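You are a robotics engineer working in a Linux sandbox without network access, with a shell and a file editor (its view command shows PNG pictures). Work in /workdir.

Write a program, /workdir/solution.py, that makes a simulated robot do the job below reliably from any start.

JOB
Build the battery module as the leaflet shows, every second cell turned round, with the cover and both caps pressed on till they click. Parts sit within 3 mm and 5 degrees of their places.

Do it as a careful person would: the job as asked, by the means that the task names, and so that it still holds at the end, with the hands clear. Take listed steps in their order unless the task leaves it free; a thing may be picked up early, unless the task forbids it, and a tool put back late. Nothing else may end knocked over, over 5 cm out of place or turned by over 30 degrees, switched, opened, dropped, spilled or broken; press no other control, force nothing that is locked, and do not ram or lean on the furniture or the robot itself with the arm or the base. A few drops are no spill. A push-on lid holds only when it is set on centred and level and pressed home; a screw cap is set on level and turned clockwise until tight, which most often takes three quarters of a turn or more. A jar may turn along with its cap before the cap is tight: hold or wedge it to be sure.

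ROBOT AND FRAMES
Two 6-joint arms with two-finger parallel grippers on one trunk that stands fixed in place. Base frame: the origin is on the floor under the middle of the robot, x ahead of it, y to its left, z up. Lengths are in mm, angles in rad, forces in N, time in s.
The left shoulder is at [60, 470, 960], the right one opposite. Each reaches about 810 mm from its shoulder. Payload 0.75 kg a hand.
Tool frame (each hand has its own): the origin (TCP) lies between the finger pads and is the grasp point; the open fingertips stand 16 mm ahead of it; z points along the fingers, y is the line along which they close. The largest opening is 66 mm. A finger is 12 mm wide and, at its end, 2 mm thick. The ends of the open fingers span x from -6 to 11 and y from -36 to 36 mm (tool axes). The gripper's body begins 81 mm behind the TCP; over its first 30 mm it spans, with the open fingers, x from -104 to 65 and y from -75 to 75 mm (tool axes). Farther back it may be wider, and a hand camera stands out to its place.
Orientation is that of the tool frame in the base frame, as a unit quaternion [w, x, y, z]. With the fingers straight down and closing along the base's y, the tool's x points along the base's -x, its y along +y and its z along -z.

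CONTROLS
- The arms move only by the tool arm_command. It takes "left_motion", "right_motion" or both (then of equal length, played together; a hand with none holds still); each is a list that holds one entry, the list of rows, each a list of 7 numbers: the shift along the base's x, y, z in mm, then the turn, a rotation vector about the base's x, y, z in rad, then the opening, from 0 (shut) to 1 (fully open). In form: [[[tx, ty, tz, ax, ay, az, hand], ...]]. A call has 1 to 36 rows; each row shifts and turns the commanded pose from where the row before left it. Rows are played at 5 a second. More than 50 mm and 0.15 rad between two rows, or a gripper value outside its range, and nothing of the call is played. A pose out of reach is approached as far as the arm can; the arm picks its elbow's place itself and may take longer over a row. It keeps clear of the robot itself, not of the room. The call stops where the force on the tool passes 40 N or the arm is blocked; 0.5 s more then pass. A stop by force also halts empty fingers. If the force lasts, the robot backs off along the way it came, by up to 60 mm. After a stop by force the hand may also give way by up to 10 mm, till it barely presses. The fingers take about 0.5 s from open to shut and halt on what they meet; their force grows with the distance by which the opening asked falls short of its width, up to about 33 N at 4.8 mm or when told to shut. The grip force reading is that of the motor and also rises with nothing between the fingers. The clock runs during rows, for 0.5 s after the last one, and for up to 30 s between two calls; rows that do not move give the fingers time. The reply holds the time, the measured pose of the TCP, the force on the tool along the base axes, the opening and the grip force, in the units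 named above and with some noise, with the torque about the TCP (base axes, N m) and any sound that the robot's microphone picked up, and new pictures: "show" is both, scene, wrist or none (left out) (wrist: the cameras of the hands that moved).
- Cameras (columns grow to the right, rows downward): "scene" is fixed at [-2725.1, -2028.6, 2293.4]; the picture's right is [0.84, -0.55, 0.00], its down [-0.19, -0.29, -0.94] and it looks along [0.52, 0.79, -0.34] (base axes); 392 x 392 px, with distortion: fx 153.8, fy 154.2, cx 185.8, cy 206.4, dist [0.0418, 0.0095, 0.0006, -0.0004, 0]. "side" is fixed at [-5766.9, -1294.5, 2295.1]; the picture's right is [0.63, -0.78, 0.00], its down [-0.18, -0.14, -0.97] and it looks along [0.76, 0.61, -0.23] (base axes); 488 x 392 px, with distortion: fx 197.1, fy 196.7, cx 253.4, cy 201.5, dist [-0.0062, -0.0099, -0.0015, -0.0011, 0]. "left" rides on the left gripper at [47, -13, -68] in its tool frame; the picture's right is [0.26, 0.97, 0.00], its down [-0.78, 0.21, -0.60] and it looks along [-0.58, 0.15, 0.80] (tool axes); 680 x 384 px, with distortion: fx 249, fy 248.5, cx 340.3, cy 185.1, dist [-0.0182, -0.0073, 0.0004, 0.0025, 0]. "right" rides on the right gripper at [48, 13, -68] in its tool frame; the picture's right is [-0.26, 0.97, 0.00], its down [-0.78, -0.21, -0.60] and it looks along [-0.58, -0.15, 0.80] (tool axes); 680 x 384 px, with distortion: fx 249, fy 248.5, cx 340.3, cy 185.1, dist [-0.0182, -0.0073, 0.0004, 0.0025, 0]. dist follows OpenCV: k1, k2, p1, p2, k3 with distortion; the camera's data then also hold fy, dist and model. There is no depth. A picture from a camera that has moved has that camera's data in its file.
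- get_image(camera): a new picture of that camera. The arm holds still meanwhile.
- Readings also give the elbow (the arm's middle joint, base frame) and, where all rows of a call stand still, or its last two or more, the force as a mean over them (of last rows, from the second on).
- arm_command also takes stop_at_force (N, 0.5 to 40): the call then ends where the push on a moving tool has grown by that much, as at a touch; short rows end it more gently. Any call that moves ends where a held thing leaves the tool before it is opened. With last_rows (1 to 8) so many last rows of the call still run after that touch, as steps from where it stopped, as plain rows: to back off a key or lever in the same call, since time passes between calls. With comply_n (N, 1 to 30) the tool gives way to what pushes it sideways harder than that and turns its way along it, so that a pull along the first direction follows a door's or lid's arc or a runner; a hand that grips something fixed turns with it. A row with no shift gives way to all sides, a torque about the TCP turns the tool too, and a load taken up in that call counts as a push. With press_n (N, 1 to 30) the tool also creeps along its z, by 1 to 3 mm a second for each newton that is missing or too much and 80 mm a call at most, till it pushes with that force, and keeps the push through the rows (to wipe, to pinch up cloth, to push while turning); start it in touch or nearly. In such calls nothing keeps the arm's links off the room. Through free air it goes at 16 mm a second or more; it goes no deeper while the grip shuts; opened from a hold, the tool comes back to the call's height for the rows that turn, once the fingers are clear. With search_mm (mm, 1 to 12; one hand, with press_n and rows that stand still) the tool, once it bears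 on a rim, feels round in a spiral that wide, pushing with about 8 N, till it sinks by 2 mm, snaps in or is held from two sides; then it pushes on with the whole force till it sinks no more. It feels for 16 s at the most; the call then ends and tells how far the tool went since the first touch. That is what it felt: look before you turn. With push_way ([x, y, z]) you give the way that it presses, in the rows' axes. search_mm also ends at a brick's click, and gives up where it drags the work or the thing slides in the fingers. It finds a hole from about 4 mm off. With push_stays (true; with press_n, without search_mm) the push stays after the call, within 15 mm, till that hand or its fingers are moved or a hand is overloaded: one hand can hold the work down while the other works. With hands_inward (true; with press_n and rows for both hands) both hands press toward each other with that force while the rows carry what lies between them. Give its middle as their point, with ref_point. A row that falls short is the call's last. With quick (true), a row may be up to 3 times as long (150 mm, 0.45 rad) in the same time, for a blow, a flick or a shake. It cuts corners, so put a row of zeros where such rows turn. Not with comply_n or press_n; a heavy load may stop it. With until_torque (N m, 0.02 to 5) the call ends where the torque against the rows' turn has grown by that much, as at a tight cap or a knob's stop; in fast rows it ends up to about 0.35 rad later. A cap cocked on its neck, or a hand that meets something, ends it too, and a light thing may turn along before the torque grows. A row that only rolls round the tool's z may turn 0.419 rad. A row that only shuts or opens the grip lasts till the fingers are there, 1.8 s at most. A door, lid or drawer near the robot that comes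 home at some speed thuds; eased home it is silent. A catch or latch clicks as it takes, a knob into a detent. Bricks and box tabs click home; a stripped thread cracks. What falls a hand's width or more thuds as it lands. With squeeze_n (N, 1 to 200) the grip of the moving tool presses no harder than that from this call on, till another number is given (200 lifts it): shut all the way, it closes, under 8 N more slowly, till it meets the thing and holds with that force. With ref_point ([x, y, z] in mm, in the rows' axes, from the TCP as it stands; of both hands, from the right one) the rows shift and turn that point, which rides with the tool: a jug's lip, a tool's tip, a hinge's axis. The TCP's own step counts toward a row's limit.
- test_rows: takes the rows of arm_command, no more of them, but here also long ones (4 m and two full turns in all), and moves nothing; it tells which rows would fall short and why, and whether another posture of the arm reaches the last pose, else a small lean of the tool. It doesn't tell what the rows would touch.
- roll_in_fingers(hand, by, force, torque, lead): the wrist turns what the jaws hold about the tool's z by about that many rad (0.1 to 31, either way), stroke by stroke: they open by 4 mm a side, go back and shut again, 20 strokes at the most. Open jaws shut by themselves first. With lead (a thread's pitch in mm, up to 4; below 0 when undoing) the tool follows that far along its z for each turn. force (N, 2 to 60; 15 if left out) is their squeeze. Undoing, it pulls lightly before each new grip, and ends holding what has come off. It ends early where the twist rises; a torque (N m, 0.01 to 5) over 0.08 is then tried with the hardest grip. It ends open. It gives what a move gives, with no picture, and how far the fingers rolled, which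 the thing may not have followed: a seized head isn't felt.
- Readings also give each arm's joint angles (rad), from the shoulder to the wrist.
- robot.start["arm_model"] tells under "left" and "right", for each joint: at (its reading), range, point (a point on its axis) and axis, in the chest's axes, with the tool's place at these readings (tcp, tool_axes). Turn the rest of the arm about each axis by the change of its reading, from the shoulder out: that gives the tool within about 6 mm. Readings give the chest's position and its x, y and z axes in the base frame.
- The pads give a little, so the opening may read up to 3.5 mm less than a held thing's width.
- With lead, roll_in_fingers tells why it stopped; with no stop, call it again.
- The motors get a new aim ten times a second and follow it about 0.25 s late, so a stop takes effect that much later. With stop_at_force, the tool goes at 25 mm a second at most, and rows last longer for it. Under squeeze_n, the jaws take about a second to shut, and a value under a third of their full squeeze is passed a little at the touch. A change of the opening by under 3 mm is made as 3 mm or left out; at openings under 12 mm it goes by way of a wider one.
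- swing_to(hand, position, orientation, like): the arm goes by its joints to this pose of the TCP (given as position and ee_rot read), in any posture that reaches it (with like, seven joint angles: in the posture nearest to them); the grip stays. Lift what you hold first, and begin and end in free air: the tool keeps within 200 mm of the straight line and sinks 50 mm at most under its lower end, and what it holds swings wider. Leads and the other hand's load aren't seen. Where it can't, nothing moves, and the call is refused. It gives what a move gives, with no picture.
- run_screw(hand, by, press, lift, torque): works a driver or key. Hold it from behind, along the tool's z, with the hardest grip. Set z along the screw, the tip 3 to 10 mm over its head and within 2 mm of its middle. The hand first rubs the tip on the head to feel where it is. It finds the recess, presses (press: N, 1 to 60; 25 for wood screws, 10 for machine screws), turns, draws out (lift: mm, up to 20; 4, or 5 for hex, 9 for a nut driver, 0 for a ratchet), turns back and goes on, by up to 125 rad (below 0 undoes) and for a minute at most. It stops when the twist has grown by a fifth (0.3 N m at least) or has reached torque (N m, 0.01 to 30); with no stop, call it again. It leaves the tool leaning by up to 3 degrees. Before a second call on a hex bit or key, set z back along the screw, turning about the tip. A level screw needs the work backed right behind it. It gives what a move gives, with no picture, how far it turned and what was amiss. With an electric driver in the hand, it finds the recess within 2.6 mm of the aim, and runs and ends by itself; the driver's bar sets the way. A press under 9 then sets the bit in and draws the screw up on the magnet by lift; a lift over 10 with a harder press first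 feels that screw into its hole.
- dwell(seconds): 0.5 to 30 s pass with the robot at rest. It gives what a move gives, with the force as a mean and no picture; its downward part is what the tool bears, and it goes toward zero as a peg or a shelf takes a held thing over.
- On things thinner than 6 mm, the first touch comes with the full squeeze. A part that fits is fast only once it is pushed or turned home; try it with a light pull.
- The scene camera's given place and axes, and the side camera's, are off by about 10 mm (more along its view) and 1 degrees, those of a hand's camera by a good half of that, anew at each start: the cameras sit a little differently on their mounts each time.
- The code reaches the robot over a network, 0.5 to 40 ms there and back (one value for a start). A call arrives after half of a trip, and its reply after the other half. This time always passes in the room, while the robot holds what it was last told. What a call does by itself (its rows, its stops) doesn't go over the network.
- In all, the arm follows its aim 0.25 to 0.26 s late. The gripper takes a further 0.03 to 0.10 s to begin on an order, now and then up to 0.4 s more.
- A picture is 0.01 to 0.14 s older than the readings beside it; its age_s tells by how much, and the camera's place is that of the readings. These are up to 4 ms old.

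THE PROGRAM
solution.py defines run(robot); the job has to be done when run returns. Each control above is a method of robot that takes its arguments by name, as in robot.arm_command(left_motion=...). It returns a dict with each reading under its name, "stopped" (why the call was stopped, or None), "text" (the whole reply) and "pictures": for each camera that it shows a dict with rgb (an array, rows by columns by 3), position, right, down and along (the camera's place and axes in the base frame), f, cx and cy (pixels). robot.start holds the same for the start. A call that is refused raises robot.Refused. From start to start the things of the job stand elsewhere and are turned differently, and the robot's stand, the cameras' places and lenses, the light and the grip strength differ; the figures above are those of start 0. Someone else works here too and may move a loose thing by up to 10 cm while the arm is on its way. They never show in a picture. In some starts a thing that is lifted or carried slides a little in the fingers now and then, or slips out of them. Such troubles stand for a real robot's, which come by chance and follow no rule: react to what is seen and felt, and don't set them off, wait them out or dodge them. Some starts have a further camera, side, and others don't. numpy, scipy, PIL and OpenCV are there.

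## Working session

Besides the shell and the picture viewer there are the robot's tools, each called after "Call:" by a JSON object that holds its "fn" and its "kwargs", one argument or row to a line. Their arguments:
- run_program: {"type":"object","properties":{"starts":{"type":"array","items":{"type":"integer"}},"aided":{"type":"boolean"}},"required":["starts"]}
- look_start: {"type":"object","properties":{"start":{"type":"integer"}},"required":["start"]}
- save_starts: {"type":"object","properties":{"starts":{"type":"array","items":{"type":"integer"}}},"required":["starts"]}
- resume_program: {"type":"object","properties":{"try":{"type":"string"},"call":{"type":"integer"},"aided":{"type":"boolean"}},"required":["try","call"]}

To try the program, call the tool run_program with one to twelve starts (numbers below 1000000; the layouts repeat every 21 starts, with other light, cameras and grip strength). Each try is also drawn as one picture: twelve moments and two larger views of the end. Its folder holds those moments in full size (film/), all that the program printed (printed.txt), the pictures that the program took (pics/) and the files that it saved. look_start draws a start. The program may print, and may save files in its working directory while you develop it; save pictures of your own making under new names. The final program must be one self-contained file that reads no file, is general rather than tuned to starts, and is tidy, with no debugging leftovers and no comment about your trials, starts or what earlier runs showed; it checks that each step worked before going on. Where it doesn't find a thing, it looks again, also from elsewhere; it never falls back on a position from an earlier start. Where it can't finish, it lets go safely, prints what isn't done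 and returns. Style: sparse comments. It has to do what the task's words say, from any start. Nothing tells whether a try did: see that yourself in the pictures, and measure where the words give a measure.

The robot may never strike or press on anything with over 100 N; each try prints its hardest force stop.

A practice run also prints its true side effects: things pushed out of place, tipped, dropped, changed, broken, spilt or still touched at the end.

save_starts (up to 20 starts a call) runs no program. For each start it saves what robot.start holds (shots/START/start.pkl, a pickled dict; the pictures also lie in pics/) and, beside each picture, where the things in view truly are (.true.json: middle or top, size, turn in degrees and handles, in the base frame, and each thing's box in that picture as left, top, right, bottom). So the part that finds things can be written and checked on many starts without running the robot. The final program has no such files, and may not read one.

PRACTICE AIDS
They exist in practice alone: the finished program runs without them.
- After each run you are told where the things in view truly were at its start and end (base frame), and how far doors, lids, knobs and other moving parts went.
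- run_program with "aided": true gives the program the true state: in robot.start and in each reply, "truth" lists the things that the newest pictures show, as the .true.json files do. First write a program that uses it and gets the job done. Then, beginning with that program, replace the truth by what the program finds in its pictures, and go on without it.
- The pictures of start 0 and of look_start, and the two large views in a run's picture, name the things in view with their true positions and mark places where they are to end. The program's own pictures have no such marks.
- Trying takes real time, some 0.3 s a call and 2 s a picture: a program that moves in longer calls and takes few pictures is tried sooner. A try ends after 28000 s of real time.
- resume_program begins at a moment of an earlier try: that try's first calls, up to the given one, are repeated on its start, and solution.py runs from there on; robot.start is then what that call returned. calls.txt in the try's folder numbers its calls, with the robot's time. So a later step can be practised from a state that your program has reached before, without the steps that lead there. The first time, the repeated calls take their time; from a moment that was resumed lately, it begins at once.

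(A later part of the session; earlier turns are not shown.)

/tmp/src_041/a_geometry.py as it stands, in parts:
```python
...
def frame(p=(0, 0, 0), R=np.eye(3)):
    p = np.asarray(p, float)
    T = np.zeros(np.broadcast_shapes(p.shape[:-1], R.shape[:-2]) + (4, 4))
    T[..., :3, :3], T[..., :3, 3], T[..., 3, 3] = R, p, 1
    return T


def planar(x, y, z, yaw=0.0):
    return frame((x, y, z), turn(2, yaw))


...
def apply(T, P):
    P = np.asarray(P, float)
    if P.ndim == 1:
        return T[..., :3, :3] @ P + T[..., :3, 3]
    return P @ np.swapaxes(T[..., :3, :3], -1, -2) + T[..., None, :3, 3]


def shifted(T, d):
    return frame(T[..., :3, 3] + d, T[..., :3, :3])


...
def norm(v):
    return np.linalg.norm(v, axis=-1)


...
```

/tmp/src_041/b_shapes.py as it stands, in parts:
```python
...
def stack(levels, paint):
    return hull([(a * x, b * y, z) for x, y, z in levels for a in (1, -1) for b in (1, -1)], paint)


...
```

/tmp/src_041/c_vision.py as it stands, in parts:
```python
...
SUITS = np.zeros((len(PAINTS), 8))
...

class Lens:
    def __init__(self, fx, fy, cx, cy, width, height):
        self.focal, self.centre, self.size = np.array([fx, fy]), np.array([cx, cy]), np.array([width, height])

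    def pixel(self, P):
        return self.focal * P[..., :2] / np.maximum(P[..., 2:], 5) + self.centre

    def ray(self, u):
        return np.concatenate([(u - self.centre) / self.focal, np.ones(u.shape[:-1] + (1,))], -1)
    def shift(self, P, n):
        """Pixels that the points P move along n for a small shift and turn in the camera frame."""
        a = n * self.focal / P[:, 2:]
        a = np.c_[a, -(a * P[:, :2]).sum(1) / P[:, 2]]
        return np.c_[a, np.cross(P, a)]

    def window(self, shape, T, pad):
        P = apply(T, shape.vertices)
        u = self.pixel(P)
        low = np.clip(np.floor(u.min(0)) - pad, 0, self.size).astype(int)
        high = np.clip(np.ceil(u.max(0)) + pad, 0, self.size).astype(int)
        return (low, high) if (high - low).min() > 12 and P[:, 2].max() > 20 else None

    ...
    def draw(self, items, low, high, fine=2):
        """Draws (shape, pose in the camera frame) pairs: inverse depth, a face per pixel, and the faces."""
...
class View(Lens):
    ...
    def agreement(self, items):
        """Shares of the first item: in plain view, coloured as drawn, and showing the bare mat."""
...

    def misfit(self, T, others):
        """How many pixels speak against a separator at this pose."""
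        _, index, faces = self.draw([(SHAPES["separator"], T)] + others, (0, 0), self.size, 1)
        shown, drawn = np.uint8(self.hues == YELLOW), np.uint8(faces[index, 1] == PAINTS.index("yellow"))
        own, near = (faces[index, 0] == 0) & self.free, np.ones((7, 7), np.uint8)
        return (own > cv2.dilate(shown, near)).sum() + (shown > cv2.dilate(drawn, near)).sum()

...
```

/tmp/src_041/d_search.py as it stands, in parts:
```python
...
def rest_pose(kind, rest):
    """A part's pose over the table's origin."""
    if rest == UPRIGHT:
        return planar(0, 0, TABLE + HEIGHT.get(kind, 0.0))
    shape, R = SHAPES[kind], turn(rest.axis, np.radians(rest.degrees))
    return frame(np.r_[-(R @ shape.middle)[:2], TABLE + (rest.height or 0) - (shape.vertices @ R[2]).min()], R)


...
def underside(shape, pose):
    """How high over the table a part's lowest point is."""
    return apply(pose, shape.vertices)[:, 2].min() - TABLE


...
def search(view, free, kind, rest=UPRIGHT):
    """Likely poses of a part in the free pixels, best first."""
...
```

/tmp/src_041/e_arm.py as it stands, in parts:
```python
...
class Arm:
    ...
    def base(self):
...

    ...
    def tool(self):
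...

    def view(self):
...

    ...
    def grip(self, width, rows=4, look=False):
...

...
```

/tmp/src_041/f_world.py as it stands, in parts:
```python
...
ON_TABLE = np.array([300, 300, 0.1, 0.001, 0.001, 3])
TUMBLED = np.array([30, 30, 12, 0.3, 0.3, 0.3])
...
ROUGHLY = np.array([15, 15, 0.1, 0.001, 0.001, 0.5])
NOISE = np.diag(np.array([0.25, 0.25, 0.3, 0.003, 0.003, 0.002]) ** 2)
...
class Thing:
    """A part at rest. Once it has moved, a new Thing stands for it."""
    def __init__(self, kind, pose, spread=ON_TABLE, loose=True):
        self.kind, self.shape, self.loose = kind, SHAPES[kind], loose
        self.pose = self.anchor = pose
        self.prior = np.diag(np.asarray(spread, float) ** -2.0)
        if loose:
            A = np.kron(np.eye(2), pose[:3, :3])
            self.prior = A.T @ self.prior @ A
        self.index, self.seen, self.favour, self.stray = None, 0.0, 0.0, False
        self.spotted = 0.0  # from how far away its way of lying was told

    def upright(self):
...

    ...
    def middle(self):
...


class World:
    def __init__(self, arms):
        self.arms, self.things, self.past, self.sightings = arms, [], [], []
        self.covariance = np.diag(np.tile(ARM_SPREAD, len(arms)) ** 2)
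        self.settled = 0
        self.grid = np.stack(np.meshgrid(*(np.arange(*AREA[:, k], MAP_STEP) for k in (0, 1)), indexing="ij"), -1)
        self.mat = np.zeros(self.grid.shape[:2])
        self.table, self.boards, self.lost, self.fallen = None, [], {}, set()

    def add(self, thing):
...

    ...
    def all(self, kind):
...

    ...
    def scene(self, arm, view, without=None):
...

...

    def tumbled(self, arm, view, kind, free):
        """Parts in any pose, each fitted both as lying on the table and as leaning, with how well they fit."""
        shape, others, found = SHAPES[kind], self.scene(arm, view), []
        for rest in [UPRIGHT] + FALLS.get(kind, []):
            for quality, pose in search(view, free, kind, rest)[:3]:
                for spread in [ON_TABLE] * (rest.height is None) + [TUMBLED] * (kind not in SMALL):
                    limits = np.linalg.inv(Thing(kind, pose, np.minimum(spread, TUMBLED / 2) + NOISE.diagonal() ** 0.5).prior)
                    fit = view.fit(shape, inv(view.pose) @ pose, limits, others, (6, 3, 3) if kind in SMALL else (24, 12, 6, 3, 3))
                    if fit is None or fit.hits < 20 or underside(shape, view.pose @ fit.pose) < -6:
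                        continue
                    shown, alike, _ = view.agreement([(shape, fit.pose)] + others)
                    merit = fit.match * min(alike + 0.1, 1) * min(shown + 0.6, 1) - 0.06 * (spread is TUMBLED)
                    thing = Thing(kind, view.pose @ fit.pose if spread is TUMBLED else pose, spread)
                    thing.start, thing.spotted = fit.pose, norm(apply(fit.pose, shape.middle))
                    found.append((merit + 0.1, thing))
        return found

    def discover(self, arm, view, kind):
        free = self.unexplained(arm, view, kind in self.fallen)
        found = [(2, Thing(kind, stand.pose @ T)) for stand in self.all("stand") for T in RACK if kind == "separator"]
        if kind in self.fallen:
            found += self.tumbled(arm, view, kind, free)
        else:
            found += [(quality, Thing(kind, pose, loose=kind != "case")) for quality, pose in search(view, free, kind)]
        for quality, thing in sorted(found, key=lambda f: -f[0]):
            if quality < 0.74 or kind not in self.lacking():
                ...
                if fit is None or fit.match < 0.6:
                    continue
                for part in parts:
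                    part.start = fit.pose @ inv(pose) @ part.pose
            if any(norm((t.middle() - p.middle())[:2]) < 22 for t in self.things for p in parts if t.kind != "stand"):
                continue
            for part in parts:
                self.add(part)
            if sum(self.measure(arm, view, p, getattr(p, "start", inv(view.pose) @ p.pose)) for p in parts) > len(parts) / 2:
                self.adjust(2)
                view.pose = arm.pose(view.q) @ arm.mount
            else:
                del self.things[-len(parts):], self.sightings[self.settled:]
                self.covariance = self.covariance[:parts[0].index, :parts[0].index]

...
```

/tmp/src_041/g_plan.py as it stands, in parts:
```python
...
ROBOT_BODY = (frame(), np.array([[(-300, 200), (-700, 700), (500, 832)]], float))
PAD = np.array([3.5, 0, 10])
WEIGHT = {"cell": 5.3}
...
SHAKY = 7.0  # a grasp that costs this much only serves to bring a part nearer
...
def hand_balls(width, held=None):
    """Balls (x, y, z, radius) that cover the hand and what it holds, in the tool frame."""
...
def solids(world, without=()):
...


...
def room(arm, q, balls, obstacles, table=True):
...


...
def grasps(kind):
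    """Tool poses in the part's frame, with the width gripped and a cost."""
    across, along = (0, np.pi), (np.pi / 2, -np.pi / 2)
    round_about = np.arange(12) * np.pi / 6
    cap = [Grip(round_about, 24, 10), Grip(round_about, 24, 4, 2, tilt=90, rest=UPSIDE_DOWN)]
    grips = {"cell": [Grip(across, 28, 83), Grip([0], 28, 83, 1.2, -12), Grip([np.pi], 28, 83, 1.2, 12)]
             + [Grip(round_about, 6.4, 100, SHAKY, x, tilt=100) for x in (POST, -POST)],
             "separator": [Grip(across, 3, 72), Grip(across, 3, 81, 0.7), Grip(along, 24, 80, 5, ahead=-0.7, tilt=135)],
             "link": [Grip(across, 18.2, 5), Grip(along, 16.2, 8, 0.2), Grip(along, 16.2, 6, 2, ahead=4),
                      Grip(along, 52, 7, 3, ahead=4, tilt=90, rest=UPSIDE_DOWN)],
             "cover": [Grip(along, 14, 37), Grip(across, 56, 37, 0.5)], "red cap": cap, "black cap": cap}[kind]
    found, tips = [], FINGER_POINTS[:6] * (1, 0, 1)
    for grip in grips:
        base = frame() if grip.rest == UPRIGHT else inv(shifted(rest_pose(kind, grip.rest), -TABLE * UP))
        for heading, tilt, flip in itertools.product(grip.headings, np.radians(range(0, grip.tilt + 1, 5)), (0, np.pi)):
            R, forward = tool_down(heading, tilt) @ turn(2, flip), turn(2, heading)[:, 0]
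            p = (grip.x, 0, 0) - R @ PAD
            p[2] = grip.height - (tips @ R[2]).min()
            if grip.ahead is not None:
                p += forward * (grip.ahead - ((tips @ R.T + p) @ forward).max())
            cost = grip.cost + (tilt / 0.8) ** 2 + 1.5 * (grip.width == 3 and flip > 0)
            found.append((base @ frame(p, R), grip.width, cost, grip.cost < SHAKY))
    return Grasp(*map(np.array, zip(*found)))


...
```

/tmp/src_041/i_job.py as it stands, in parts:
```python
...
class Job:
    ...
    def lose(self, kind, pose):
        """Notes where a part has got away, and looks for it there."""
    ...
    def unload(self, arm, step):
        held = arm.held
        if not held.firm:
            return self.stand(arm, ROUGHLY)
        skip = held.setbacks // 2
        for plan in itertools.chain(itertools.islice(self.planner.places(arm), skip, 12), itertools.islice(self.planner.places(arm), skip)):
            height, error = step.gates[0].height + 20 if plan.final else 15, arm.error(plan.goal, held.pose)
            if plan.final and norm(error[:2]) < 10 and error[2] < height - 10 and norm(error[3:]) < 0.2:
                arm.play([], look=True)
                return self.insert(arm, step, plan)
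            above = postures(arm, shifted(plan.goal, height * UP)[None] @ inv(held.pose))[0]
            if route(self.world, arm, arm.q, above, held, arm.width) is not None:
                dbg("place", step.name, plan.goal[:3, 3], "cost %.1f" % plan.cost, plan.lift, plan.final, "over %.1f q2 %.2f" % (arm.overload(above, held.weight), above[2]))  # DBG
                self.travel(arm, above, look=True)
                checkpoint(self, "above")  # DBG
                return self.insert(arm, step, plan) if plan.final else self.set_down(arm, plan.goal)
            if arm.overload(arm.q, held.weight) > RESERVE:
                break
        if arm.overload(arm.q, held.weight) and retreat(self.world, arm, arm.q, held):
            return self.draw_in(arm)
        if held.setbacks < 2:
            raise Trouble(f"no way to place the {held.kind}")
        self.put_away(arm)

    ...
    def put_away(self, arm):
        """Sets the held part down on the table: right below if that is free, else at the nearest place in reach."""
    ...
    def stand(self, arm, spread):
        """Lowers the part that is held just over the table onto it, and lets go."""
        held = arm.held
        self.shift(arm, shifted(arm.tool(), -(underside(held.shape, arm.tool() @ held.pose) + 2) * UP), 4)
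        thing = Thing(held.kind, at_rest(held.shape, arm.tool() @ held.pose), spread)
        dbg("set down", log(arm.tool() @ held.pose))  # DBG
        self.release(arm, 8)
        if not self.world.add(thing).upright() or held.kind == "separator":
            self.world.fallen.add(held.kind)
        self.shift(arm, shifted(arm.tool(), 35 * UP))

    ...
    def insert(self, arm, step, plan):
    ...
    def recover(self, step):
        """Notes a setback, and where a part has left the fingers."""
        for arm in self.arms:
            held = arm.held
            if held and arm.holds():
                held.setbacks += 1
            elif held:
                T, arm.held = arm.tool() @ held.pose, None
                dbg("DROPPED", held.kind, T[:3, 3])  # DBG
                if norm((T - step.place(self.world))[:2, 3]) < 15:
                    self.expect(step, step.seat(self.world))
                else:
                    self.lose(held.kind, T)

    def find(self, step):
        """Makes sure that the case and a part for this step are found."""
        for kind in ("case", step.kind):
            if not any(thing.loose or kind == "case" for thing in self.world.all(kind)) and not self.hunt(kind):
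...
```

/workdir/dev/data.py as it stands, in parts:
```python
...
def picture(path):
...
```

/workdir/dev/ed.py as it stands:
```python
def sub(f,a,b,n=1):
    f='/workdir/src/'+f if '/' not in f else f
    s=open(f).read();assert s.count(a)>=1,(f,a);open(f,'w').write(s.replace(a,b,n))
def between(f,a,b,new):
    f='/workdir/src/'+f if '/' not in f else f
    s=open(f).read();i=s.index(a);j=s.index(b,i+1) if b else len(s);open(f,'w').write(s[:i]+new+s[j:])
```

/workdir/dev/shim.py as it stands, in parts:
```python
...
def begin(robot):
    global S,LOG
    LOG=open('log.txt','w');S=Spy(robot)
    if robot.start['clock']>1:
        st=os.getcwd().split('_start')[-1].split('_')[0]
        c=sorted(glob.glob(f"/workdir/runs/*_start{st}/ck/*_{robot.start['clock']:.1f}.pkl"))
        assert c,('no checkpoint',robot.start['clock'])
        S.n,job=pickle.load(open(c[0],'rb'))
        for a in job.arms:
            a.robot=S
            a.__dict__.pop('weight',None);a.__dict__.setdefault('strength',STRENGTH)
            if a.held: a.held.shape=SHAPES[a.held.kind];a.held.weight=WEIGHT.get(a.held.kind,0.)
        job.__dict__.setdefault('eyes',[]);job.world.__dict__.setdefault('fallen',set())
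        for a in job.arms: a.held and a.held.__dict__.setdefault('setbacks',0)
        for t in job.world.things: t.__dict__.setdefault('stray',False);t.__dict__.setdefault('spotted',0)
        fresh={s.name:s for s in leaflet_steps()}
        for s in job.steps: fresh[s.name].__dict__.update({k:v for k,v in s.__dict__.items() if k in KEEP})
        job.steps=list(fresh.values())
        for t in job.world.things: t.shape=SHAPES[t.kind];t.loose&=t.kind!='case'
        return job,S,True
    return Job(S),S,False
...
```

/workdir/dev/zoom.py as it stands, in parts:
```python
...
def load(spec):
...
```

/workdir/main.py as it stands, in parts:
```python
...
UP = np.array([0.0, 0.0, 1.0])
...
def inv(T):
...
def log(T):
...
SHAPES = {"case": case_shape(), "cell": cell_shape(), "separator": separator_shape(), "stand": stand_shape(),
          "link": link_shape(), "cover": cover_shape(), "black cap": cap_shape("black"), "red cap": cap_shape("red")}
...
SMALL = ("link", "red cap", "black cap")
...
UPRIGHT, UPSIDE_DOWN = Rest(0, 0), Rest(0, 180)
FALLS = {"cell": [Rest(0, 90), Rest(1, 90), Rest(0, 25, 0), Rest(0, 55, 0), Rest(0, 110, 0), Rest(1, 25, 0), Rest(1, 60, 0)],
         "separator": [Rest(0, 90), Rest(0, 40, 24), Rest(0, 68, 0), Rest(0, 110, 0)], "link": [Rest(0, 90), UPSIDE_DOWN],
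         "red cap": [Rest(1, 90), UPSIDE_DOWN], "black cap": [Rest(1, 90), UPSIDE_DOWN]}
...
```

```bash
cd /workdir/dev; cat > t_caps.py <<'EOF'
from zoom import *
import time
def terms(v,items,low,high):
    area=np.s_[low[1]:high[1],low[0]:high[0]]
    _,index,faces=v.draw(items,low,high);own=faces[index,0]==0
    small=lambda a:cv2.resize(np.float32(a),(high-low).tolist(),interpolation=cv2.INTER_AREA)
    N=faces[index,2:]
    X=cv2.GaussianBlur(small(np.dstack([own,N*own[...,None]])),(0,0),0.8)
    X=np.dstack([X,cv2.GaussianBlur(small(np.maximum(N@v.pose[2,:3],0)*own),(0,0),0.8)])
    free=v.free[area]&(cv2.dilate(small(faces[index,0]>0),np.ones((3,3)))==0)
    I=v.smooth[0.6][area];hues=v.hues[area]
    suit=SUITS[items[0][0].paints[0]][hues]>0.3
    wrong=(np.abs(X[...,0]-suit)>0.75)[free].sum()/max(suit[free].sum(),1)
    core=(X[...,0]>0.97)&free&(cv2.erode(np.uint8(suit),np.ones((3,3)))>0)
    if core.sum()<30: return wrong,1,1,1
    L=np.log(I.max(2)+5);A=X[core];r=L[core]-A@np.linalg.lstsq(A,L[core],rcond=1e-3)[0]
    w=np.float32(core);hp=lambda a:a-cv2.GaussianBlur(a*w,(0,0),2.5)/np.maximum(cv2.GaussianBlur(w,(0,0),2.5),1e-3)
    B=np.stack([hp(np.ascontiguousarray(X[...,k])) for k in range(1,5)],-1)[core];h=hp(L)[core];r2=h-B@np.linalg.lstsq(B,h,rcond=1e-3)[0]
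    return wrong,r.var()/L[core].var(),r2.var()/h.var(),r.std()
res=[]
for f,k,c,tilt,dist,_ in pickle.load(open('/tmp/caps.pkl','rb')):
    if tilt not in(0,90,180): continue
    v,items,d=load(f.split('/')[-3][4:]+':'+f.split('/')[-1][:8]) if 0 else load(f.split('/')[-3]+':'+f.split('/')[-1][:8])
    others=[(SHAPES[a],T) for a,T in items if a and a!=k];sh=SHAPES[k]
    free=v.free;cands=[(q,p) for rest in [UPRIGHT]+FALLS[k] for q,p in search(v,free,k,rest)[:3] if norm(apply(p,sh.middle)-c)<25]
    if not cands: continue
    m=apply(max(cands,key=lambda a:a[0])[1],sh.middle);row=[]
    win=v.window(sh,inv(v.pose)@planar(*m[:2],TABLE),12)
    if win is None: continue
    for rest,yaw in [(UPRIGHT,0),(UPSIDE_DOWN,0)]+[(Rest(1,90),a) for a in np.arange(8)*np.pi/4]:
        pose=planar(*m[:2],0,yaw)@rest_pose(k,rest)
        lim=np.linalg.inv(Thing(k,pose,np.minimum(ON_TABLE,[8,8,8,.15,.15,.35])+NOISE.diagonal()**.5).prior)
        fit=v.fit(sh,inv(v.pose)@pose,lim,others,(6,3,3))
        if fit is None: continue
        row.append((rest.degrees,fit.match,*terms(v,[(sh,fit.pose)]+others,*win),np.arctan2(*(v.pose@fit.pose)[1::-1,2])))
    res.append((f.split('/')[-3][-3:]+':'+f.split('/')[-1][:4],k,tilt,dist,np.array(row)))
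pickle.dump(res,open('/tmp/capres.pkl','wb'))
EOF
time python3 t_caps.py; cat > /tmp/ev.py <<'EOF'
import pickle,numpy as np
res=[r for r in pickle.load(open('/tmp/capres.pkl','rb')) if len(r[4])]
for name,W in dict(match=(-1,0,0,0,0),wrong=(0,1,0,0,0),lin=(0,0,1,0,0),hp=(0,0,0,1,0),std=(0,0,0,0,1),a=(-.3,3,0,1,0),b=(-.3,3,1,0,0),c=(-.5,5,.5,.5,0),d=(0,5,.5,1,0)).items():
    bad=[f'{n}{k[0]}{t}>{int(R[(R[:,1:6]@W).argmin(),0])}@{d:.0f}' for n,k,t,d,R in res if R[(R[:,1:6]@W).argmin(),0]!=t]
    print(name,len(bad),len(res),' '.join(bad) if len(bad)<9 else '')
EOF
python3 /tmp/ev.py
```

```text
match 15 62 
wrong 24 62 
lin 9 62 
hp 7 62 101:0053b180>90@230 106:0034r180>0@311 106:0047r180>0@331 106:0223r180>90@303 126:0593r180>0@154 126:0595r180>0@153 132:0937b180>90@148
std 11 62 
a 6 62 106:0223b0>90@325 106:0223r180>0@303 106:0225b0>90@245 126:0593r180>0@154 126:0595r180>0@153 132:0937b180>90@148
b 10 62 
c 7 62 101:0051b180>90@285 101:0177b180>90@224 106:0223b0>90@325 106:0223r180>0@303 106:0225b0>90@245 126:0595r180>0@153 132:0937b180>90@148
d 7 62 101:0051b180>90@285 101:0177b180>90@224 106:0223b0>90@325 106:0223r180>0@303 106:0225b0>90@245 126:0595r180>0@153 132:0937b180>90@148
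real	0m21.296s
user	0m20.797s
sys	0m0.968s
```

```bash
cd /workdir/dev; cat > /tmp/ev2.py <<'EOF'
import pickle,numpy as np
np.set_printoptions(precision=2,suppress=True)
for n,k,t,d,R in pickle.load(open('/tmp/capres.pkl','rb')):
    if n in('126:0593','126:0595','132:0937','106:0225','127:0515','101:0051'):
        o=np.argsort(R[:,1:6]@(-.3,3,0,1,0));print(n,k,t,*R[np.r_[o[0],[i for i in o if R[i,0]==t][:1]].astype(int),:6])
EOF
python3 /tmp/ev2.py; cat > /tmp/v.py <<'EOF'
import sys;sys.path.insert(0,'/workdir/dev')
from zoom import *
tiles=[]
for f,k,c,tilt,dist,_ in pickle.load(open('/tmp/caps.pkl','rb')):
    if f.split('/')[-3][-3:]+':'+f.split('/')[-1][:4] not in('126:0593','126:0595','132:0937','106:0225','101:0051'): continue
    v,items,d=load(f.split('/')[-3]+':'+f.split('/')[-1][:8]);sh=SHAPES[k];others=[(SHAPES[a],T) for a,T in items if a and a!=k]
    cands=[(q,p) for rest in [UPRIGHT]+FALLS[k] for q,p in search(v,v.free,k,rest)[:3] if norm(apply(p,sh.middle)-c)<25]
    m=apply(max(cands,key=lambda a:a[0])[1],sh.middle);pose=planar(*m[:2],0)@rest_pose(k,Rest(0,tilt))
    lim=np.linalg.inv(Thing(k,pose,np.minimum(ON_TABLE,[8,8,8,.15,.15,.35])+NOISE.diagonal()**.5).prior);fit=v.fit(sh,inv(v.pose)@pose,lim,others,(6,3,3))
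    u=v.pixel(apply(fit.pose,sh.middle)).astype(int);r=int(22*v.focal[0]/fit.pose[2,3]);lo,hi=u-r,u+r
    _,idx,faces=v.draw([(sh,fit.pose)],lo,hi,6);im=cv2.resize(v.image[lo[1]:hi[1],lo[0]:hi[0]],None,fx=6,fy=6,interpolation=cv2.INTER_CUBIC);im=255*np.clip(im/255,0,1)**(.55 if 'black' in k else 1)
    n=np.float32(faces[idx,2:]);e=(np.abs(np.diff(n,axis=0,append=0)).sum(2)+np.abs(np.diff(n,axis=1,append=0)).sum(2))>.6;b=im.copy();b[e]=(255,255,0)
    tiles.append(np.vstack([cv2.resize(np.uint8(a),(190,190),interpolation=cv2.INTER_AREA) for a in(im,b)]))
Image.fromarray(np.hstack(tiles)).save('/tmp/m.png')
EOF
python3 /tmp/v.py
```

```text
101:0051 black cap 180 [180.     1.     0.29   0.51   0.54   0.11] [180.     1.     0.29   0.51   0.54   0.11]
106:0225 black cap 0 [90.    0.58  0.19  0.67  0.85  0.04] [0.   0.96 0.36 0.36 0.62 0.03]
106:0225 red cap 180 [180.     1.     0.03   0.16   0.21   0.06] [180.     1.     0.03   0.16   0.21   0.06]
126:0593 red cap 180 [0.   0.96 0.05 0.44 0.48 0.08] [180.     0.81   0.03   0.4    0.51   0.07]
126:0595 red cap 180 [0.   0.98 0.05 0.45 0.53 0.08] [180.     0.85   0.03   0.49   0.59   0.08]
132:0937 black cap 180 [90.    0.29  0.4   0.72  0.95  0.31] [180.     0.25   0.52   0.94   0.9    0.36]
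```

View /tmp/m.png

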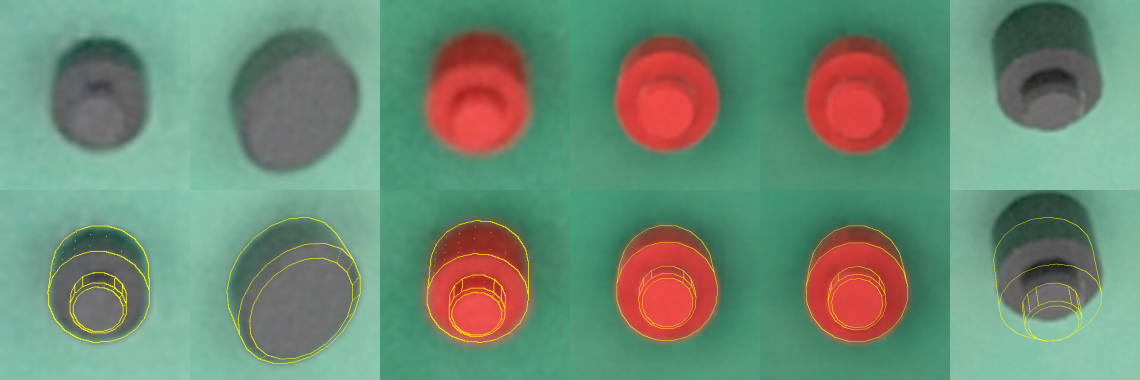

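```bash
cd /workdir/dev; python3 - <<'EOF'
from ed import *
f='/workdir/dev/t_caps.py'
sub(f,"_,index,faces=v.draw","depth,index,faces=v.draw")
sub(f,"    free=v.free[area]&","""    z=np.where(own,1/np.maximum(depth,1e-6),items[0][1][2,3]+30);sg=2*2.5*v.focal[0]/items[0][1][2,3];o=np.float32(own)
    ao=np.clip(z-cv2.GaussianBlur(np.float32(z*o),(0,0),sg)/np.maximum(cv2.GaussianBlur(o,(0,0),sg),1e-3),0,2)*o
    X=np.dstack([X,cv2.GaussianBlur(small(ao),(0,0),0.8)])
    free=v.free[area]&""")
sub(f,"range(1,5)","range(1,6)")
sub(f,"core=(X[...,0]>0.97)&free&(cv2.erode(np.uint8(suit),np.ones((3,3)))>0)","core=(X[...,0]>0.99)&free")
sub(f,"I.max(2)+5","I[...,0]+5")
sub(f,"others,(6,3,3))","others,(12,6,3,3) if dist<200 else (6,3,3))")
EOF
python3 t_caps.py; sed -i 's/dict(match=.*).items/dict(match=(-1,0,0,0,0),lin=(0,0,1,0,0),hp=(0,0,0,1,0),a=(-.3,3,0,1,0),b=(-.5,0,0,1,0),c=(-.5,1,.5,.5,0),d=(-.5,1,0,1,0),e=(-1,1,1,1,0)).items/' /tmp/ev.py; python3 /tmp/ev.py; python3 /tmp/ev2.py
```

```text
match 15 62 
lin 5 62 101:0053b180>90@230 106:0047r180>0@331 106:0223r180>90@303 126:0591r180>0@235 128:0391r180>90@232
hp 2 62 106:0034r180>0@311 106:0047r180>0@331
a 1 62 106:0225b0>90@245
b 3 62 106:0034r180>0@311 106:0047r180>0@331 126:0591r180>0@235
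c 2 62 106:0047r180>0@331 126:0591r180>0@235
d 1 62 106:0047r180>0@331
e 2 62 106:0047r180>0@331 126:0591r180>0@235
101:0051 black cap 180 [180.     1.     0.29   0.16   0.2    0.12] [180.     1.     0.29   0.16   0.2    0.12]
106:0225 black cap 0 [90.    0.58  0.19  0.3   0.55  0.09] [0.   0.96 0.36 0.05 0.31 0.05]
106:0225 red cap 180 [180.     1.     0.03   0.14   0.14   0.07] [180.     1.     0.03   0.14   0.14   0.07]
126:0593 red cap 180 [180.     0.82   0.03   0.21   0.24   0.06] [180.     0.82   0.03   0.21   0.24   0.06]
126:0595 red cap 180 [180.     0.84   0.03   0.27   0.32   0.07] [180.     0.84   0.03   0.27   0.32   0.07]
132:0937 black cap 180 [180.     0.99   0.54   0.1    0.34   0.16] [180.     0.99   0.54   0.1    0.34   0.16]
```

```bash
cd /workdir; cat > /tmp/e2.py <<'EOF'
import sys;sys.path.insert(0,'/workdir/dev')
from ed import *
sub('c_vision.py','''    def misfit(self''','''    def unlikeness(self, items, low, high):
        """How badly the first item's outline, shading and hollows explain this window of the picture."""
        (shape, T), area = items[0], np.s_[low[1]:high[1], low[0]:high[0]]
        depth, index, faces = self.draw(items, low, high)
        own, normals, z = faces[index, 0] == 0, faces[index, 2:], 1 / np.maximum(depth, 1e-3)
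        hollow = np.clip(detail(z, own, 5 * self.focal[0] / T[2, 3]), 0, 2)
        layers = np.dstack([own, normals, np.maximum(normals @ self.pose[2, :3], 0), hollow]) * own[..., None]
        layers = cv2.GaussianBlur(cv2.resize(np.float32(layers), (high - low).tolist(), interpolation=cv2.INTER_AREA), (0, 0), 0.8)
        free = self.free[area] & (cv2.dilate(np.uint8(faces[index[::2, ::2], 0] > 0), np.ones((3, 3))) == 0)
        coloured, core = SUITS[shape.paints[0], self.hues[area]] > 0.3, free & (layers[..., 0] > 0.99)
        if core.sum() < 30:
            return 3.0
        shown = detail(np.log(self.smooth[0.6][area][..., 0] + 5), core, 2.5)[core]
        drawn = np.transpose([detail(layer, core, 2.5)[core] for layer in cv2.split(layers)[1:]])
        left = shown - drawn @ np.linalg.lstsq(drawn, shown, rcond=1e-3)[0]
        return left.var() / (shown.var() + 1e-9) + (np.abs(layers[..., 0] - coloured) > 0.75)[free].sum() / (coloured[free].sum() + 1)

    def misfit(self''')
sub('c_vision.py','''class Lens:''','''def detail(image, mask, blur):
    """What is left of an image when its local mean within the mask is taken off."""
    total, count = (cv2.GaussianBlur(np.float32(a), (0, 0), blur) for a in (image * mask, mask))
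    return image - total / np.maximum(count, 1e-3)


class Lens:''')
between('f_world.py','    def tumbled','    def discover','''    def tumbled(self, arm, view, kind, free):
        """Parts in any pose, each fitted both as lying on the table and as leaning, with how well they fit."""
        shape, others, found = SHAPES[kind], self.scene(arm, view), []
        for rest in [UPRIGHT] + FALLS.get(kind, []):
            for _, pose in search(view, free, kind, rest)[:3]:
                for spread in [ON_TABLE] * (rest.height is None) + [TUMBLED] * (kind not in SMALL):
                    thing, fit = trial(view, kind, pose, spread, others)
                    if fit and fit.hits >= 20 and underside(shape, view.pose @ fit.pose) > -6:
                        shown, alike, _ = view.agreement([(shape, fit.pose)] + others)
                        found.append((fit.match * min(alike + 0.1, 1) * min(shown + 0.6, 1) + 0.1 - 0.06 * (spread is TUMBLED), thing))
        if kind in SMALL:
            found = [(merit, way_of_lying(view, thing, others)) for merit, thing in found if merit > 0.74 and all(
                merit >= other or norm(thing.middle() - rival.middle()) > 20 for other, rival in found)]
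        return found

''')
sub('f_world.py','''class World:''','''def trial(view, kind, pose, spread, others):
    """A part that may lie about here, and its fit to the picture."""
    limits = np.linalg.inv(Thing(kind, pose, np.minimum(spread, TUMBLED / 2) + NOISE.diagonal() ** 0.5).prior)
    close = norm(pose[:3, 3] - view.pose[:3, 3]) < 200
    reaches = (24, 12, 6, 3, 3) if kind not in SMALL else (12, 6, 3, 3) if close else (6, 3, 3)
    fit = view.fit(SHAPES[kind], inv(view.pose) @ pose, limits, others, reaches)
    thing = Thing(kind, view.pose @ fit.pose if fit and spread is TUMBLED else pose, spread)
    if fit:
        thing.start, thing.spotted = fit.pose, norm(apply(fit.pose, thing.shape.middle))
    return thing, fit


def way_of_lying(view, thing, others):
    """The small part at this spot, lying in the way that its shading suggests."""
    shape, options = thing.shape, [(9.0, thing)]
    spot = planar(*apply(view.pose @ thing.start, shape.middle)[:2], 0, np.arctan2(thing.pose[1, 0], thing.pose[0, 0]))
    window = view.window(shape, thing.start, 12)
    for rest in [UPRIGHT] + FALLS[thing.kind]:
        for yaw in np.arange(0, 6, np.pi if shape.turns else np.pi / 4) if rest.degrees == 90 else [0]:
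            other, fit = trial(view, thing.kind, spot @ planar(0, 0, 0, yaw) @ rest_pose(thing.kind, rest), ON_TABLE, others)
            if fit and fit.match > 0.5:
                options.append((view.unlikeness([(shape, fit.pose)] + others, *window) - fit.match / 2, other))
    return min(options, key=lambda option: option[0])[1]


class World:''')
sub('f_world.py','''        self.spotted = 0.0  # from how far away its way of lying was told
''','''        self.start, self.spotted = None, 0.0  # its first fit, and from how far away its way of lying was told
''')
sub('f_world.py','getattr(p, "start", inv(view.pose) @ p.pose))','inv(view.pose) @ p.pose if p.start is None else p.start)')
sub('g_plan.py','''            found.append((base @ frame(p, R), grip.width, cost, grip.cost < SHAKY))''','''            if not SHAPES[kind].turns:  # the camera must see a cap from the side
                cost += 8 * max(abs((base[2, :3] @ R) @ GAZE) - 0.7, 0)
            found.append((base @ frame(p, R), grip.width, cost, grip.cost < SHAKY))''')
sub('g_plan.py','PAD = np.array([3.5, 0, 10])','PAD, GAZE = np.array([3.5, 0, 10]), np.array([-0.5, 0, 0.86])')
sub('i_job.py','''            return self.stand(arm, ROUGHLY)
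        skip =''','''            return self.stand(arm, ROUGHLY)
        if held.setbacks >= (5 if held.kind == "separator" else 3):
            return self.put_away(arm)
        skip =''')
sub('i_job.py','''        if not self.world.add(thing).upright() or held.kind == "separator":
            self.world.fallen.add(held.kind)
''','''        if not self.world.add(thing).upright() or held.kind == "separator" or held.setbacks:
            self.world.fallen.add(held.kind)
            thing.spotted = np.inf
''')
sub('i_job.py','''                    self.lose(held.kind, T)
''','''                    self.lose(held.kind, T)
            if not arm.held and room(arm, arm.q[None], hand_balls(arm.width), solids(self.world))[0] < 4:
                with suppress(Trouble):
                    self.shift(arm, shifted(arm.tool(), 35 * UP))
''')
sub('/workdir/dev/shim.py',"t.__dict__.setdefault('spotted',0)","t.__dict__.setdefault('spotted',0);t.__dict__.setdefault('start',None)")
EOF
python3 /tmp/e2.py; python3 dev/build.py; cd dev; python3 t_drop.py "red cap,black cap,link" 30 0 2>&1 | cut -c1-90 | awk '{printf "%s;  ", $0} NR%2==0{print ""}'; sed -n '/^196 /,/^295 /p' ../runs/041_start133/log.txt | grep -v "==\|gate\|grip" | cut -c1-135 | head -32
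```

```text
100 31 red c 0:90 z12 (90 2) | 1:90 z12 (90 2) 0s;  100 43 black 0:180 z11 | 1:180 z11 1s;  
100 72 link 0:- | 1:- 0s;  100 89 link 0:- | 1:0 z8 1s;  
100 103 link 0:0 z8 | 1:0 z8 1s;  101 32 red c 0:- | 1:- 0s;  
101 48 black 0:180 z11 (180 5) | 1:180 z11 (180 6) 1s;  101 80 link 0:- | 1:0 z8 (0 4) 1s;  
101 93 link 0:90 z9 (0 4) | 1:90 z9 (0 5) 1s;  106 31 red c 0:0 z11 (180 5) | 1:180 z11 (180 3) 0s;  
106 44 black 0:0 z11 (0 3) | 1:0 z11 (0 4) 1s;  106 91 link 0:90 z9 (0 3) | 1:0 z8 (0 2) 1s;  
106 103 link 0:90 z9 (0 3) | 1:0 z8 (0 2) 1s;  109 30 red c 0:180 z11 | 1:180 z11 1s;  
109 43 black 0:0 z11 | 1:0 z11 1s;  109 74 link 0:90 z9 | 1:0 z8 1s;  
109 86 link 0:0 z8 | 1:0 z8 1s;  109 99 link 0:90 z9 | 1:90 z9 1s;  
112 31 red c 0:180 z11 | 1:180 z11 1s;  112 45 black 0:90 z12 | 1:90 z12 1s;  
112 71 link 0:0 z8 | 1:0 z8 1s;  112 84 link 0:- | 1:90 z9 1s;  
112 96 link 0:90 z9 | 1:- 1s;  196   # arm_command 
196 TROUBLE INJECTED: the held thing left the tool
196 DROPPED separator (408.9 -447.5 900.8)
199 hunt separator (310.0 -415.0) True
199 pick separator 2 right (381.8 -506.4 746.0) cost 0.4 0 8 True tilt 0 3 over 0.0 q2 2.17 
205 at pick [0.8 -0.3 -0.5 | 0.1 -0.0 0.1]
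206 width 2.30 [0.6 -0.9 -0.3 | 0.0 0.1 0.2]
207 place separator 2 (451.9 -205.2 773.3) cost 0.4 14 True over 0.0 q2 1.34
215 end [0.5 0.7 15.3 | 0.0 0.1 -0.2] (5.0 3.1 1.1)
219 placed 0.80 0.51 0.02 0.07 true (0.0 0.0 0.0)
219 pick separator 3 right (471.0 -464.8 756.9) cost 8.4 0 8 True tilt 31 24 over 0.0 q2 0.88 LYING
225 moved
225 pick separator 3 right (474.6 -403.6 784.2) cost 27.0 0 3 False tilt 19 24 over 0.0 q2 1.86 LYING
230 moved
230 pick separator 3 right (471.3 -465.4 757.2) cost 8.5 0 8 True tilt 32 24 over 0.0 q2 0.86 LYING
242 at pick [1.5 1.1 0.9 | 0.4 -0.5 0.0]
243 width 0.00 [1.2 0.6 1.9 | 0.3 -0.3 0.1]
244 TROUBLE missed the separator
244 pick separator 3 right (472.0 -465.5 757.1) cost 8.7 0 8 True tilt 28 24 over 0.0 q2 0.90 LYING
257 at pick [-0.7 -0.1 0.6 | -0.0 -0.0 -0.1]
258 width 0.00 [-1.0 -0.5 3.7 | 0.0 -0.1 -0.1]
259 TROUBLE missed the separator
259 pick separator 3 right (471.9 -465.4 757.2) cost 9.3 0 8 True tilt 21 24 over 0.0 q2 1.21 LYING
268 at pick [0.4 0.9 -0.7 | 0.1 -0.1 0.2]
269 width 0.00 [0.6 1.0 -0.7 | 0.1 -0.2 0.3]
270 TROUBLE missed the separator
270 pick separator 3 right (472.0 -465.5 757.3) cost 9.6 0 8 True tilt 20 24 over 0.0 q2 1.25 LYING
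275 TROUBLE the separator does not show clearly
275 pick separator 3 right (472.0 -465.4 757.4) cost 11.0 0 8 True tilt 32 24 over 0.0 q2 0.86 LYING
283 TROUBLE the separator does not show clearly
283 pick separator 3 right (472.1 -465.4 757.4) cost 11.2 0 8 True tilt 28 24 over 0.0 q2 0.91 LYING
289 TROUBLE the separator does not show clearly
```

```bash
cd /workdir; cat > /tmp/e2.py <<'EOF'
import sys;sys.path.insert(0,'/workdir/dev')
from ed import *
sub('f_world.py','''        if kind in SMALL:
            found = [(merit, way''','''        if not shape.turns:
            found = [(merit, way''')
between('f_world.py','def way_of_lying','    return min(options','''def way_of_lying(view, cap, others):
    """The cap at this spot, lying in the way that its shading suggests."""
    shape, options = cap.shape, [(9.0, cap)]
    x, y, _ = apply(view.pose @ cap.start, shape.middle)
    window = view.window(shape, cap.start, 12)
    for rest in [UPRIGHT] + FALLS[cap.kind]:
        for yaw in np.arange(8 if rest.degrees == 90 else 1) * np.pi / 4:
            other, fit = trial(view, cap.kind, planar(x, y, 0, yaw) @ rest_pose(cap.kind, rest), ON_TABLE, others)
            if fit and fit.match > 0.5:
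                options.append((view.unlikeness([(shape, fit.pose)] + others, *window) - fit.match / 2, other))
''')
EOF
python3 /tmp/e2.py; python3 dev/build.py; cd dev;  python3 t_drop.py "link" 40 1 /tmp/m2.png 2>&1 | cut -c1-90 | awk '{printf "%s;  ", $0} NR%3==0{print ""}'; ls ../runs/041_start133/ov | grep -E "^0(19|2[0-8])" | grep see.pkl | tr '\n' ' '; S=240 python3 zoom.py separator 100 start133:199 start133:225 start133:230 start133:235
```

```text
100 72 link 0:- | 1:- 1s;  100 89 link 0:- | 1:0 z8 1s;  100 103 link 0:0 z8 | 1:0 z8 1s;  
101 80 link 0:0 z8 (0 4) | 1:0 z8 (0 4) 1s;  101 93 link 0:0 z8 (0 5) | 1:0 z8 (0 5) 1s;  106 91 link 0:0 z8 (0 2) | 1:0 z8 (0 2) 1s;  
106 103 link 0:0 z8 (0 2) | 1:0 z8 (0 2) 1s;  109 74 link 0:0 z8 | 1:0 z8 1s;  109 86 link 0:0 z8 | 1:0 z8 1s;  
109 99 link 0:90 z9 | 1:90 z9 1s;  112 71 link 0:0 z8 | 1:0 z8 1s;  112 84 link 0:- | 1:90 z9 1s;  
112 96 link 0:0 z8 | 1:0 z8 1s;  0199_see.pkl 0201_see.pkl 0209_see.pkl 0219_see.pkl 0225_see.pkl 0230_see.pkl 0235_see.pkl 0252_see.pkl 0263_see.pkl 0273_see.pkl 0275_see.pkl 0279_see.pkl 0283_see.pkl 0286_see.pkl 0289_see.pkl 
```

View /tmp/m.png

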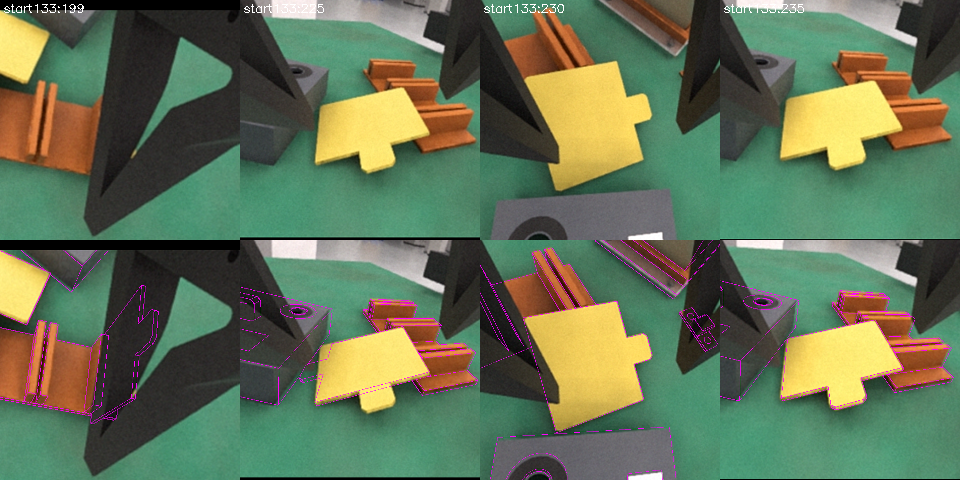

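```bash
cd /workdir/dev; sed -n '/^385 /,/^416 /p' ../runs/041_start129/log.txt | grep -v "==\|gate\|grip\|#" | cut -c1-120; sed -n '/^165 /,/^200 /p' ../runs/041_start126/log.txt | grep -v "==\|gate\|grip" | cut -c1-120 | head -12; sed -n '/^160 /,/^230 /p' ../runs/041_start132/log.txt | grep -v "==\|gate\|grip" | cut -c1-130 | head -22; for s in 129 126 132; do ls ../runs/041_start$s/ov | grep see.pkl | cut -c2-4 | tr '\n' ' ' | grep -oE "(16|17|18|19|20|38|39|40|41)[0-9] " | tr -d '\n'; echo; done
```

```text
385 TROUBLE INJECTED: the held thing left the tool
385 DROPPED cover (761.0 -408.4 764.7)
389 hunt cover (725.0 -415.0) True
389 pick cover right (760.8 -409.8 740.0) cost 3.2 0 8 True tilt 55 14 over 0.0 q2 0.84 
394 TROUBLE the cover does not show clearly
394 pick cover right (760.8 -409.6 740.0) cost 5.5 0.45 26 True tilt 55 56 over 0.0 q2 0.92 
401 at pick [-1.0 -0.9 0.2 | -0.0 -0.2 0.2]
402 width 13.40 [-1.2 -1.2 0.3 | -0.1 -0.2 0.2]
403 TROUBLE missed the cover
403 pick cover right (760.8 -409.7 740.1) cost 5.6 0.45 26 True tilt 55 56 over 0.0 q2 0.92 
408 TROUBLE the cover does not show clearly
408 pick cover right (760.8 -409.7 740.1) cost 5.6 0.45 26 True tilt 55 56 over 0.0 q2 0.92 
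412 TROUBLE the cover does not show clearly
412 pick cover right (786.5 -420.8 740.0) cost 4.7 0.15 26 True tilt 55 14 over 0.0 q2 0.82 
414 moved
414 pick cover right (786.6 -421.0 740.0) cost 4.7 0.15 9 True tilt 55 14 over 0.0 q2 0.82 
425 at pick [-0.8 -1.8 -1.8 | -0.7 0.4 0.2]
426 width 13.40 [-0.7 -1.2 -0.7 | -0.4 0.5 0.1]
428 place cover (555.1 -105.7 840.2) cost 0.3 0 True over 0.0 q2 1.18
452 end [-1.0 -0.9 0.0 | -0.4 0.8 0.2] (-2.0 -0.8 -2.0)
456 placed 0.71 1.54 0.01 1.51 true (0.0 0.0 0.8)
461 touch right 30.00 [0.4 -0.6 2.1 | -0.3 0.4 -0.3]
462 lean 7 (0.0 -0.7 2.0) (8.0 6.0 5.0)
463 lean 12 (-0.8 -1.7 1.7) (2.7 2.0 6.4)
464 lean 16 (-1.0 -1.6 1.8) (-6.1 -4.2 8.3)
465 lean 20 (-1.0 -1.8 0.6) (4.9 3.9 14.1)
469 inspect 0.76 0.16 0.01 0.10 true (0.0 0.0 -0.2)
469 pick black cap left (528.9 358.5 740.0) cost 2.0 0 8 True tilt 45 24 over 0.0 q2 1.28 
476 at pick [-0.9 0.2 1.0 | -0.0 -0.0 0.2]
477 width 22.40 [-0.4 0.1 1.7 | 0.1 -0.1 0.3]
478 place black cap (526.0 -56.3 867.2) cost 0.9 0 True over 0.0 q2 0.92
479 TROUBLE INJECTED: the held thing left the tool
479 DROPPED black cap (407.2 305.8 877.7)
482 hunt black cap (405.0 305.0) True
482 pick black cap left (418.4 312.1 740.0) cost 1.9 0 8 True tilt 45 24 over 0.0 q2 1.19 
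486 TROUBLE the black cap does not show clearly
486 pick black cap left (418.5 312.1 740.0) cost 2.0 0 8 True tilt 45 24 over 0.0 q2 1.21 
491 at pick [0.3 0.0 0.3 | -0.0 -0.1 0.0]
492 width 26.20 [0.2 -0.1 0.4 | -0.0 -0.1 0.0]
493 slip? 0.53 0.70
493 slip? 0.70 0.77
493 place black cap (295.0 100.0 740.0) cost 4.0 0 False over 0.0 q2 1.28
496 set down [295.0 99.7 746.8 | -0.3 0.2 -0.1]
498 pick black cap right (295.0 99.7 740.0) cost 0.7 0 8 True tilt 30 24 over 0.0 q2 1.24 
505 at pick [0.0 -0.3 0.6 | -0.0 -0.1 -0.3]
506 width 25.60 [0.3 -0.5 0.9 | -0.1 -0.2 -0.4]
507 place black cap (526.0 -56.3 867.4) cost 0.5 0 True over 0.0 q2 1.05
526 slip? 0.15 0.65
526 slip? 0.65 0.82
526 slip? 0.82 0.96
541 slip? 0.01 0.42
541 slip? 0.42 0.46
541 slip? 0.46 0.56
541 slip? 0.56 0.61
541 slip? 0.61 1.00
578 end [0.3 0.4 0.0 | -0.4 0.9 0.1] (2.4 1.2 0.3)
582 placed 0.79 1.67 0.00 0.31 true (0.0 0.5 0.8)
590 touch right 30.00 [0.7 0.4 1.7 | -0.3 0.0 0.6]
591 lean 7 (0.2 -0.1 1.6) (8.1 7.0 8.3)
592 lean 12 (-0.9 -0.8 1.3) (9.6 7.8 11.0)
593 lean 16 (-0.9 -1.1 0.5) (3.5 3.2 12.8)
597 inspect 0.80 0.51 0.00 0.11 true (0.0 0.5 -0.2)
597 pick red cap left (565.4 418.9 740.0) cost 3.4 0 8 False tilt 0 24 over 0.0 q2 1.35 
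607 at pick [-1.2 -0.3 0.9 | -0.2 0.5 0.1]
608 width 22.40 [-1.2 -0.3 1.0 | -0.2 0.5 0.1]
609 place red cap (370.0 25.0 740.0) cost 3.4 0 False over 0.0 q2 1.13
610 TROUBLE INJECTED: the held thing left the tool
610 DROPPED red cap (476.7 237.1 874.0)
613 hunt red cap (475.0 235.0) True
613 pick red cap left (481.3 304.9 740.0) cost 3.4 0 8 False tilt 0 24 over 0.0 q2 1.65 
618 at pick [0.2 0.5 -0.5 | 0.1 -0.1 0.1]
619 width 25.30 [0.0 0.4 -0.3 | 0.1 -0.1 0.2]
620 place red cap (370.0 25.0 740.0) cost 3.4 0 False over 0.0 q2 1.11
623 set down [369.2 25.5 739.9 | 0.1 0.0 44.9]
625 pick red cap right (369.2 25.4 740.0) cost 0.4 0 8 True tilt 15 24 over 0.0 q2 1.17 
628 moved
628 pick red cap left (376.0 12.1 752.0) cost 4.8 0 8 False tilt 55 24 over 0.0 q2 1.85 LYING
635 at pick [-0.2 -0.4 -0.2 | -0.2 0.1 0.1]
636 width 22.40 [0.0 -0.2 -0.5 | -0.0 0.0 0.1]
637 place red cap (370.0 25.0 740.0) cost 3.4 0 False over 0.0 q2 1.17
642 set down [370.8 24.1 741.3 | -0.2 -0.3 44.8]
644 pick red cap right (370.8 24.1 740.0) cost 0.4 0 8 True tilt 15 24 over 0.0 q2 1.17 
650 at pick [0.1 0.7 1.0 | 0.2 -0.1 -0.0]
651 width 22.40 [0.1 0.0 1.5 | 0.1 -0.0 0.0]
652 place red cap (525.2 -154.9 867.2) cost 0.0 0 True over 0.0 q2 1.13
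655 end [-0.4 0.2 0.0 | 0.5 0.6 0.2] (-10.6 -6.0 -3.9)
659 placed 0.78 2.41 0.00 2.39 true (0.0 0.5 0.8)
663 touch right 15.00 [-1.5 -0.4 1.9 | -0.4 0.8 -0.1]
664 lean 7 (-1.4 -0.3 1.6) (10.8 7.3 8.6)
665 lean 12 (-2.1 -0.6 1.1) (8.6 5.3 10.9)
666 lean 16 (-3.0 -1.3 0.5) (-2.1 -1.6 8.4)
670 inspect 0.73 0.48 0.00 0.46 true (-1.0 0.5 -0.2)
672 FINISHED []
165 placed 0.78 0.44 0.00 0.27 true (0.0 -0.5 0.0)
165 pick cell 4 left (389.4 141.8 754.1) cost 3.4 0 6 False tilt 45 6.40 over 0.0 q2 2.52 LYING
172 TROUBLE the cell does not show clearly
172 pick cell 4 left (389.3 141.8 754.1) cost 3.7 0 6 False tilt 45 6.40 over 0.0 q2 2.51 LYING
177 TROUBLE the cell does not show clearly
177 pick cell 4 left (389.1 141.7 754.1) cost 3.9 0 6 False tilt 55 6.40 over 0.0 q2 2.36 LYING
182 at pick [-1.2 -0.4 0.2 | -0.1 0.5 0.2]
183 width 5.40 [-0.6 -0.4 0.2 | -0.1 -0.1 0.1]
185 tipped [-0.3 -2.6 -1.3 | -0.6 0.1 0.0]
187 pick cell 4 left (367.1 138.9 754.1) cost 1.5 0 6 False tilt 50 6.40 over 0.0 q2 2.27 LYING
192 at pick [-0.8 -0.2 -0.5 | -0.0 0.3 0.2]
193 width 5.40 [-0.5 -0.1 -0.4 | -0.0 0.2 0.1]
161 176 187 207 209 389 392 394 397 406 408 410 412 414 416 
165 170 172 175 177 179 189 201 209 384 386 389 391 399 405 417 
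166 168 176 178 180 187 189 191 193 195 197 204 206 208 386 388 397 414 
```

```bash
cd /workdir/dev; sed -n '/^165 /,/^230 /p' ../runs/041_start132/log.txt | grep -v "==\|gate\|grip" | cut -c1-130 | head -14; cat > /tmp/v.py <<'EOF'
import sys;sys.path.insert(0,'/workdir/dev')
from data import *
tiles=[]
for spec in sys.argv[1:]:
    run,n=spec.split(':');f=sorted(glob.glob(f'/workdir/runs/*{run}/ov/{int(n.split("_")[0]):04d}_{n.split("_")[1] if "_" in n else ""}*.jpg'))[-1]
    im=np.array(Image.open(f));im=im[:,im.shape[1]//2:];im=np.ascontiguousarray(im[:,100:580]);im=cv2.resize(im,(340,272),interpolation=cv2.INTER_AREA);cv2.putText(im,spec[-9:],(3,12),0,.45,(255,255,255),1);tiles.append(im)
tiles+=[tiles[0]*0]*(-len(tiles)%3)
Image.fromarray(np.vstack([np.hstack(tiles[i:i+3]) for i in range(0,len(tiles),3)])).save('/tmp/m.png')
EOF
cp /tmp/v.py ovs.py; python3 ovs.py start129:392 start129:394 start129:397 start126:170 start126:175 start126:179 start132:189 start132:193 start132:197
```

```text
(no output)
```

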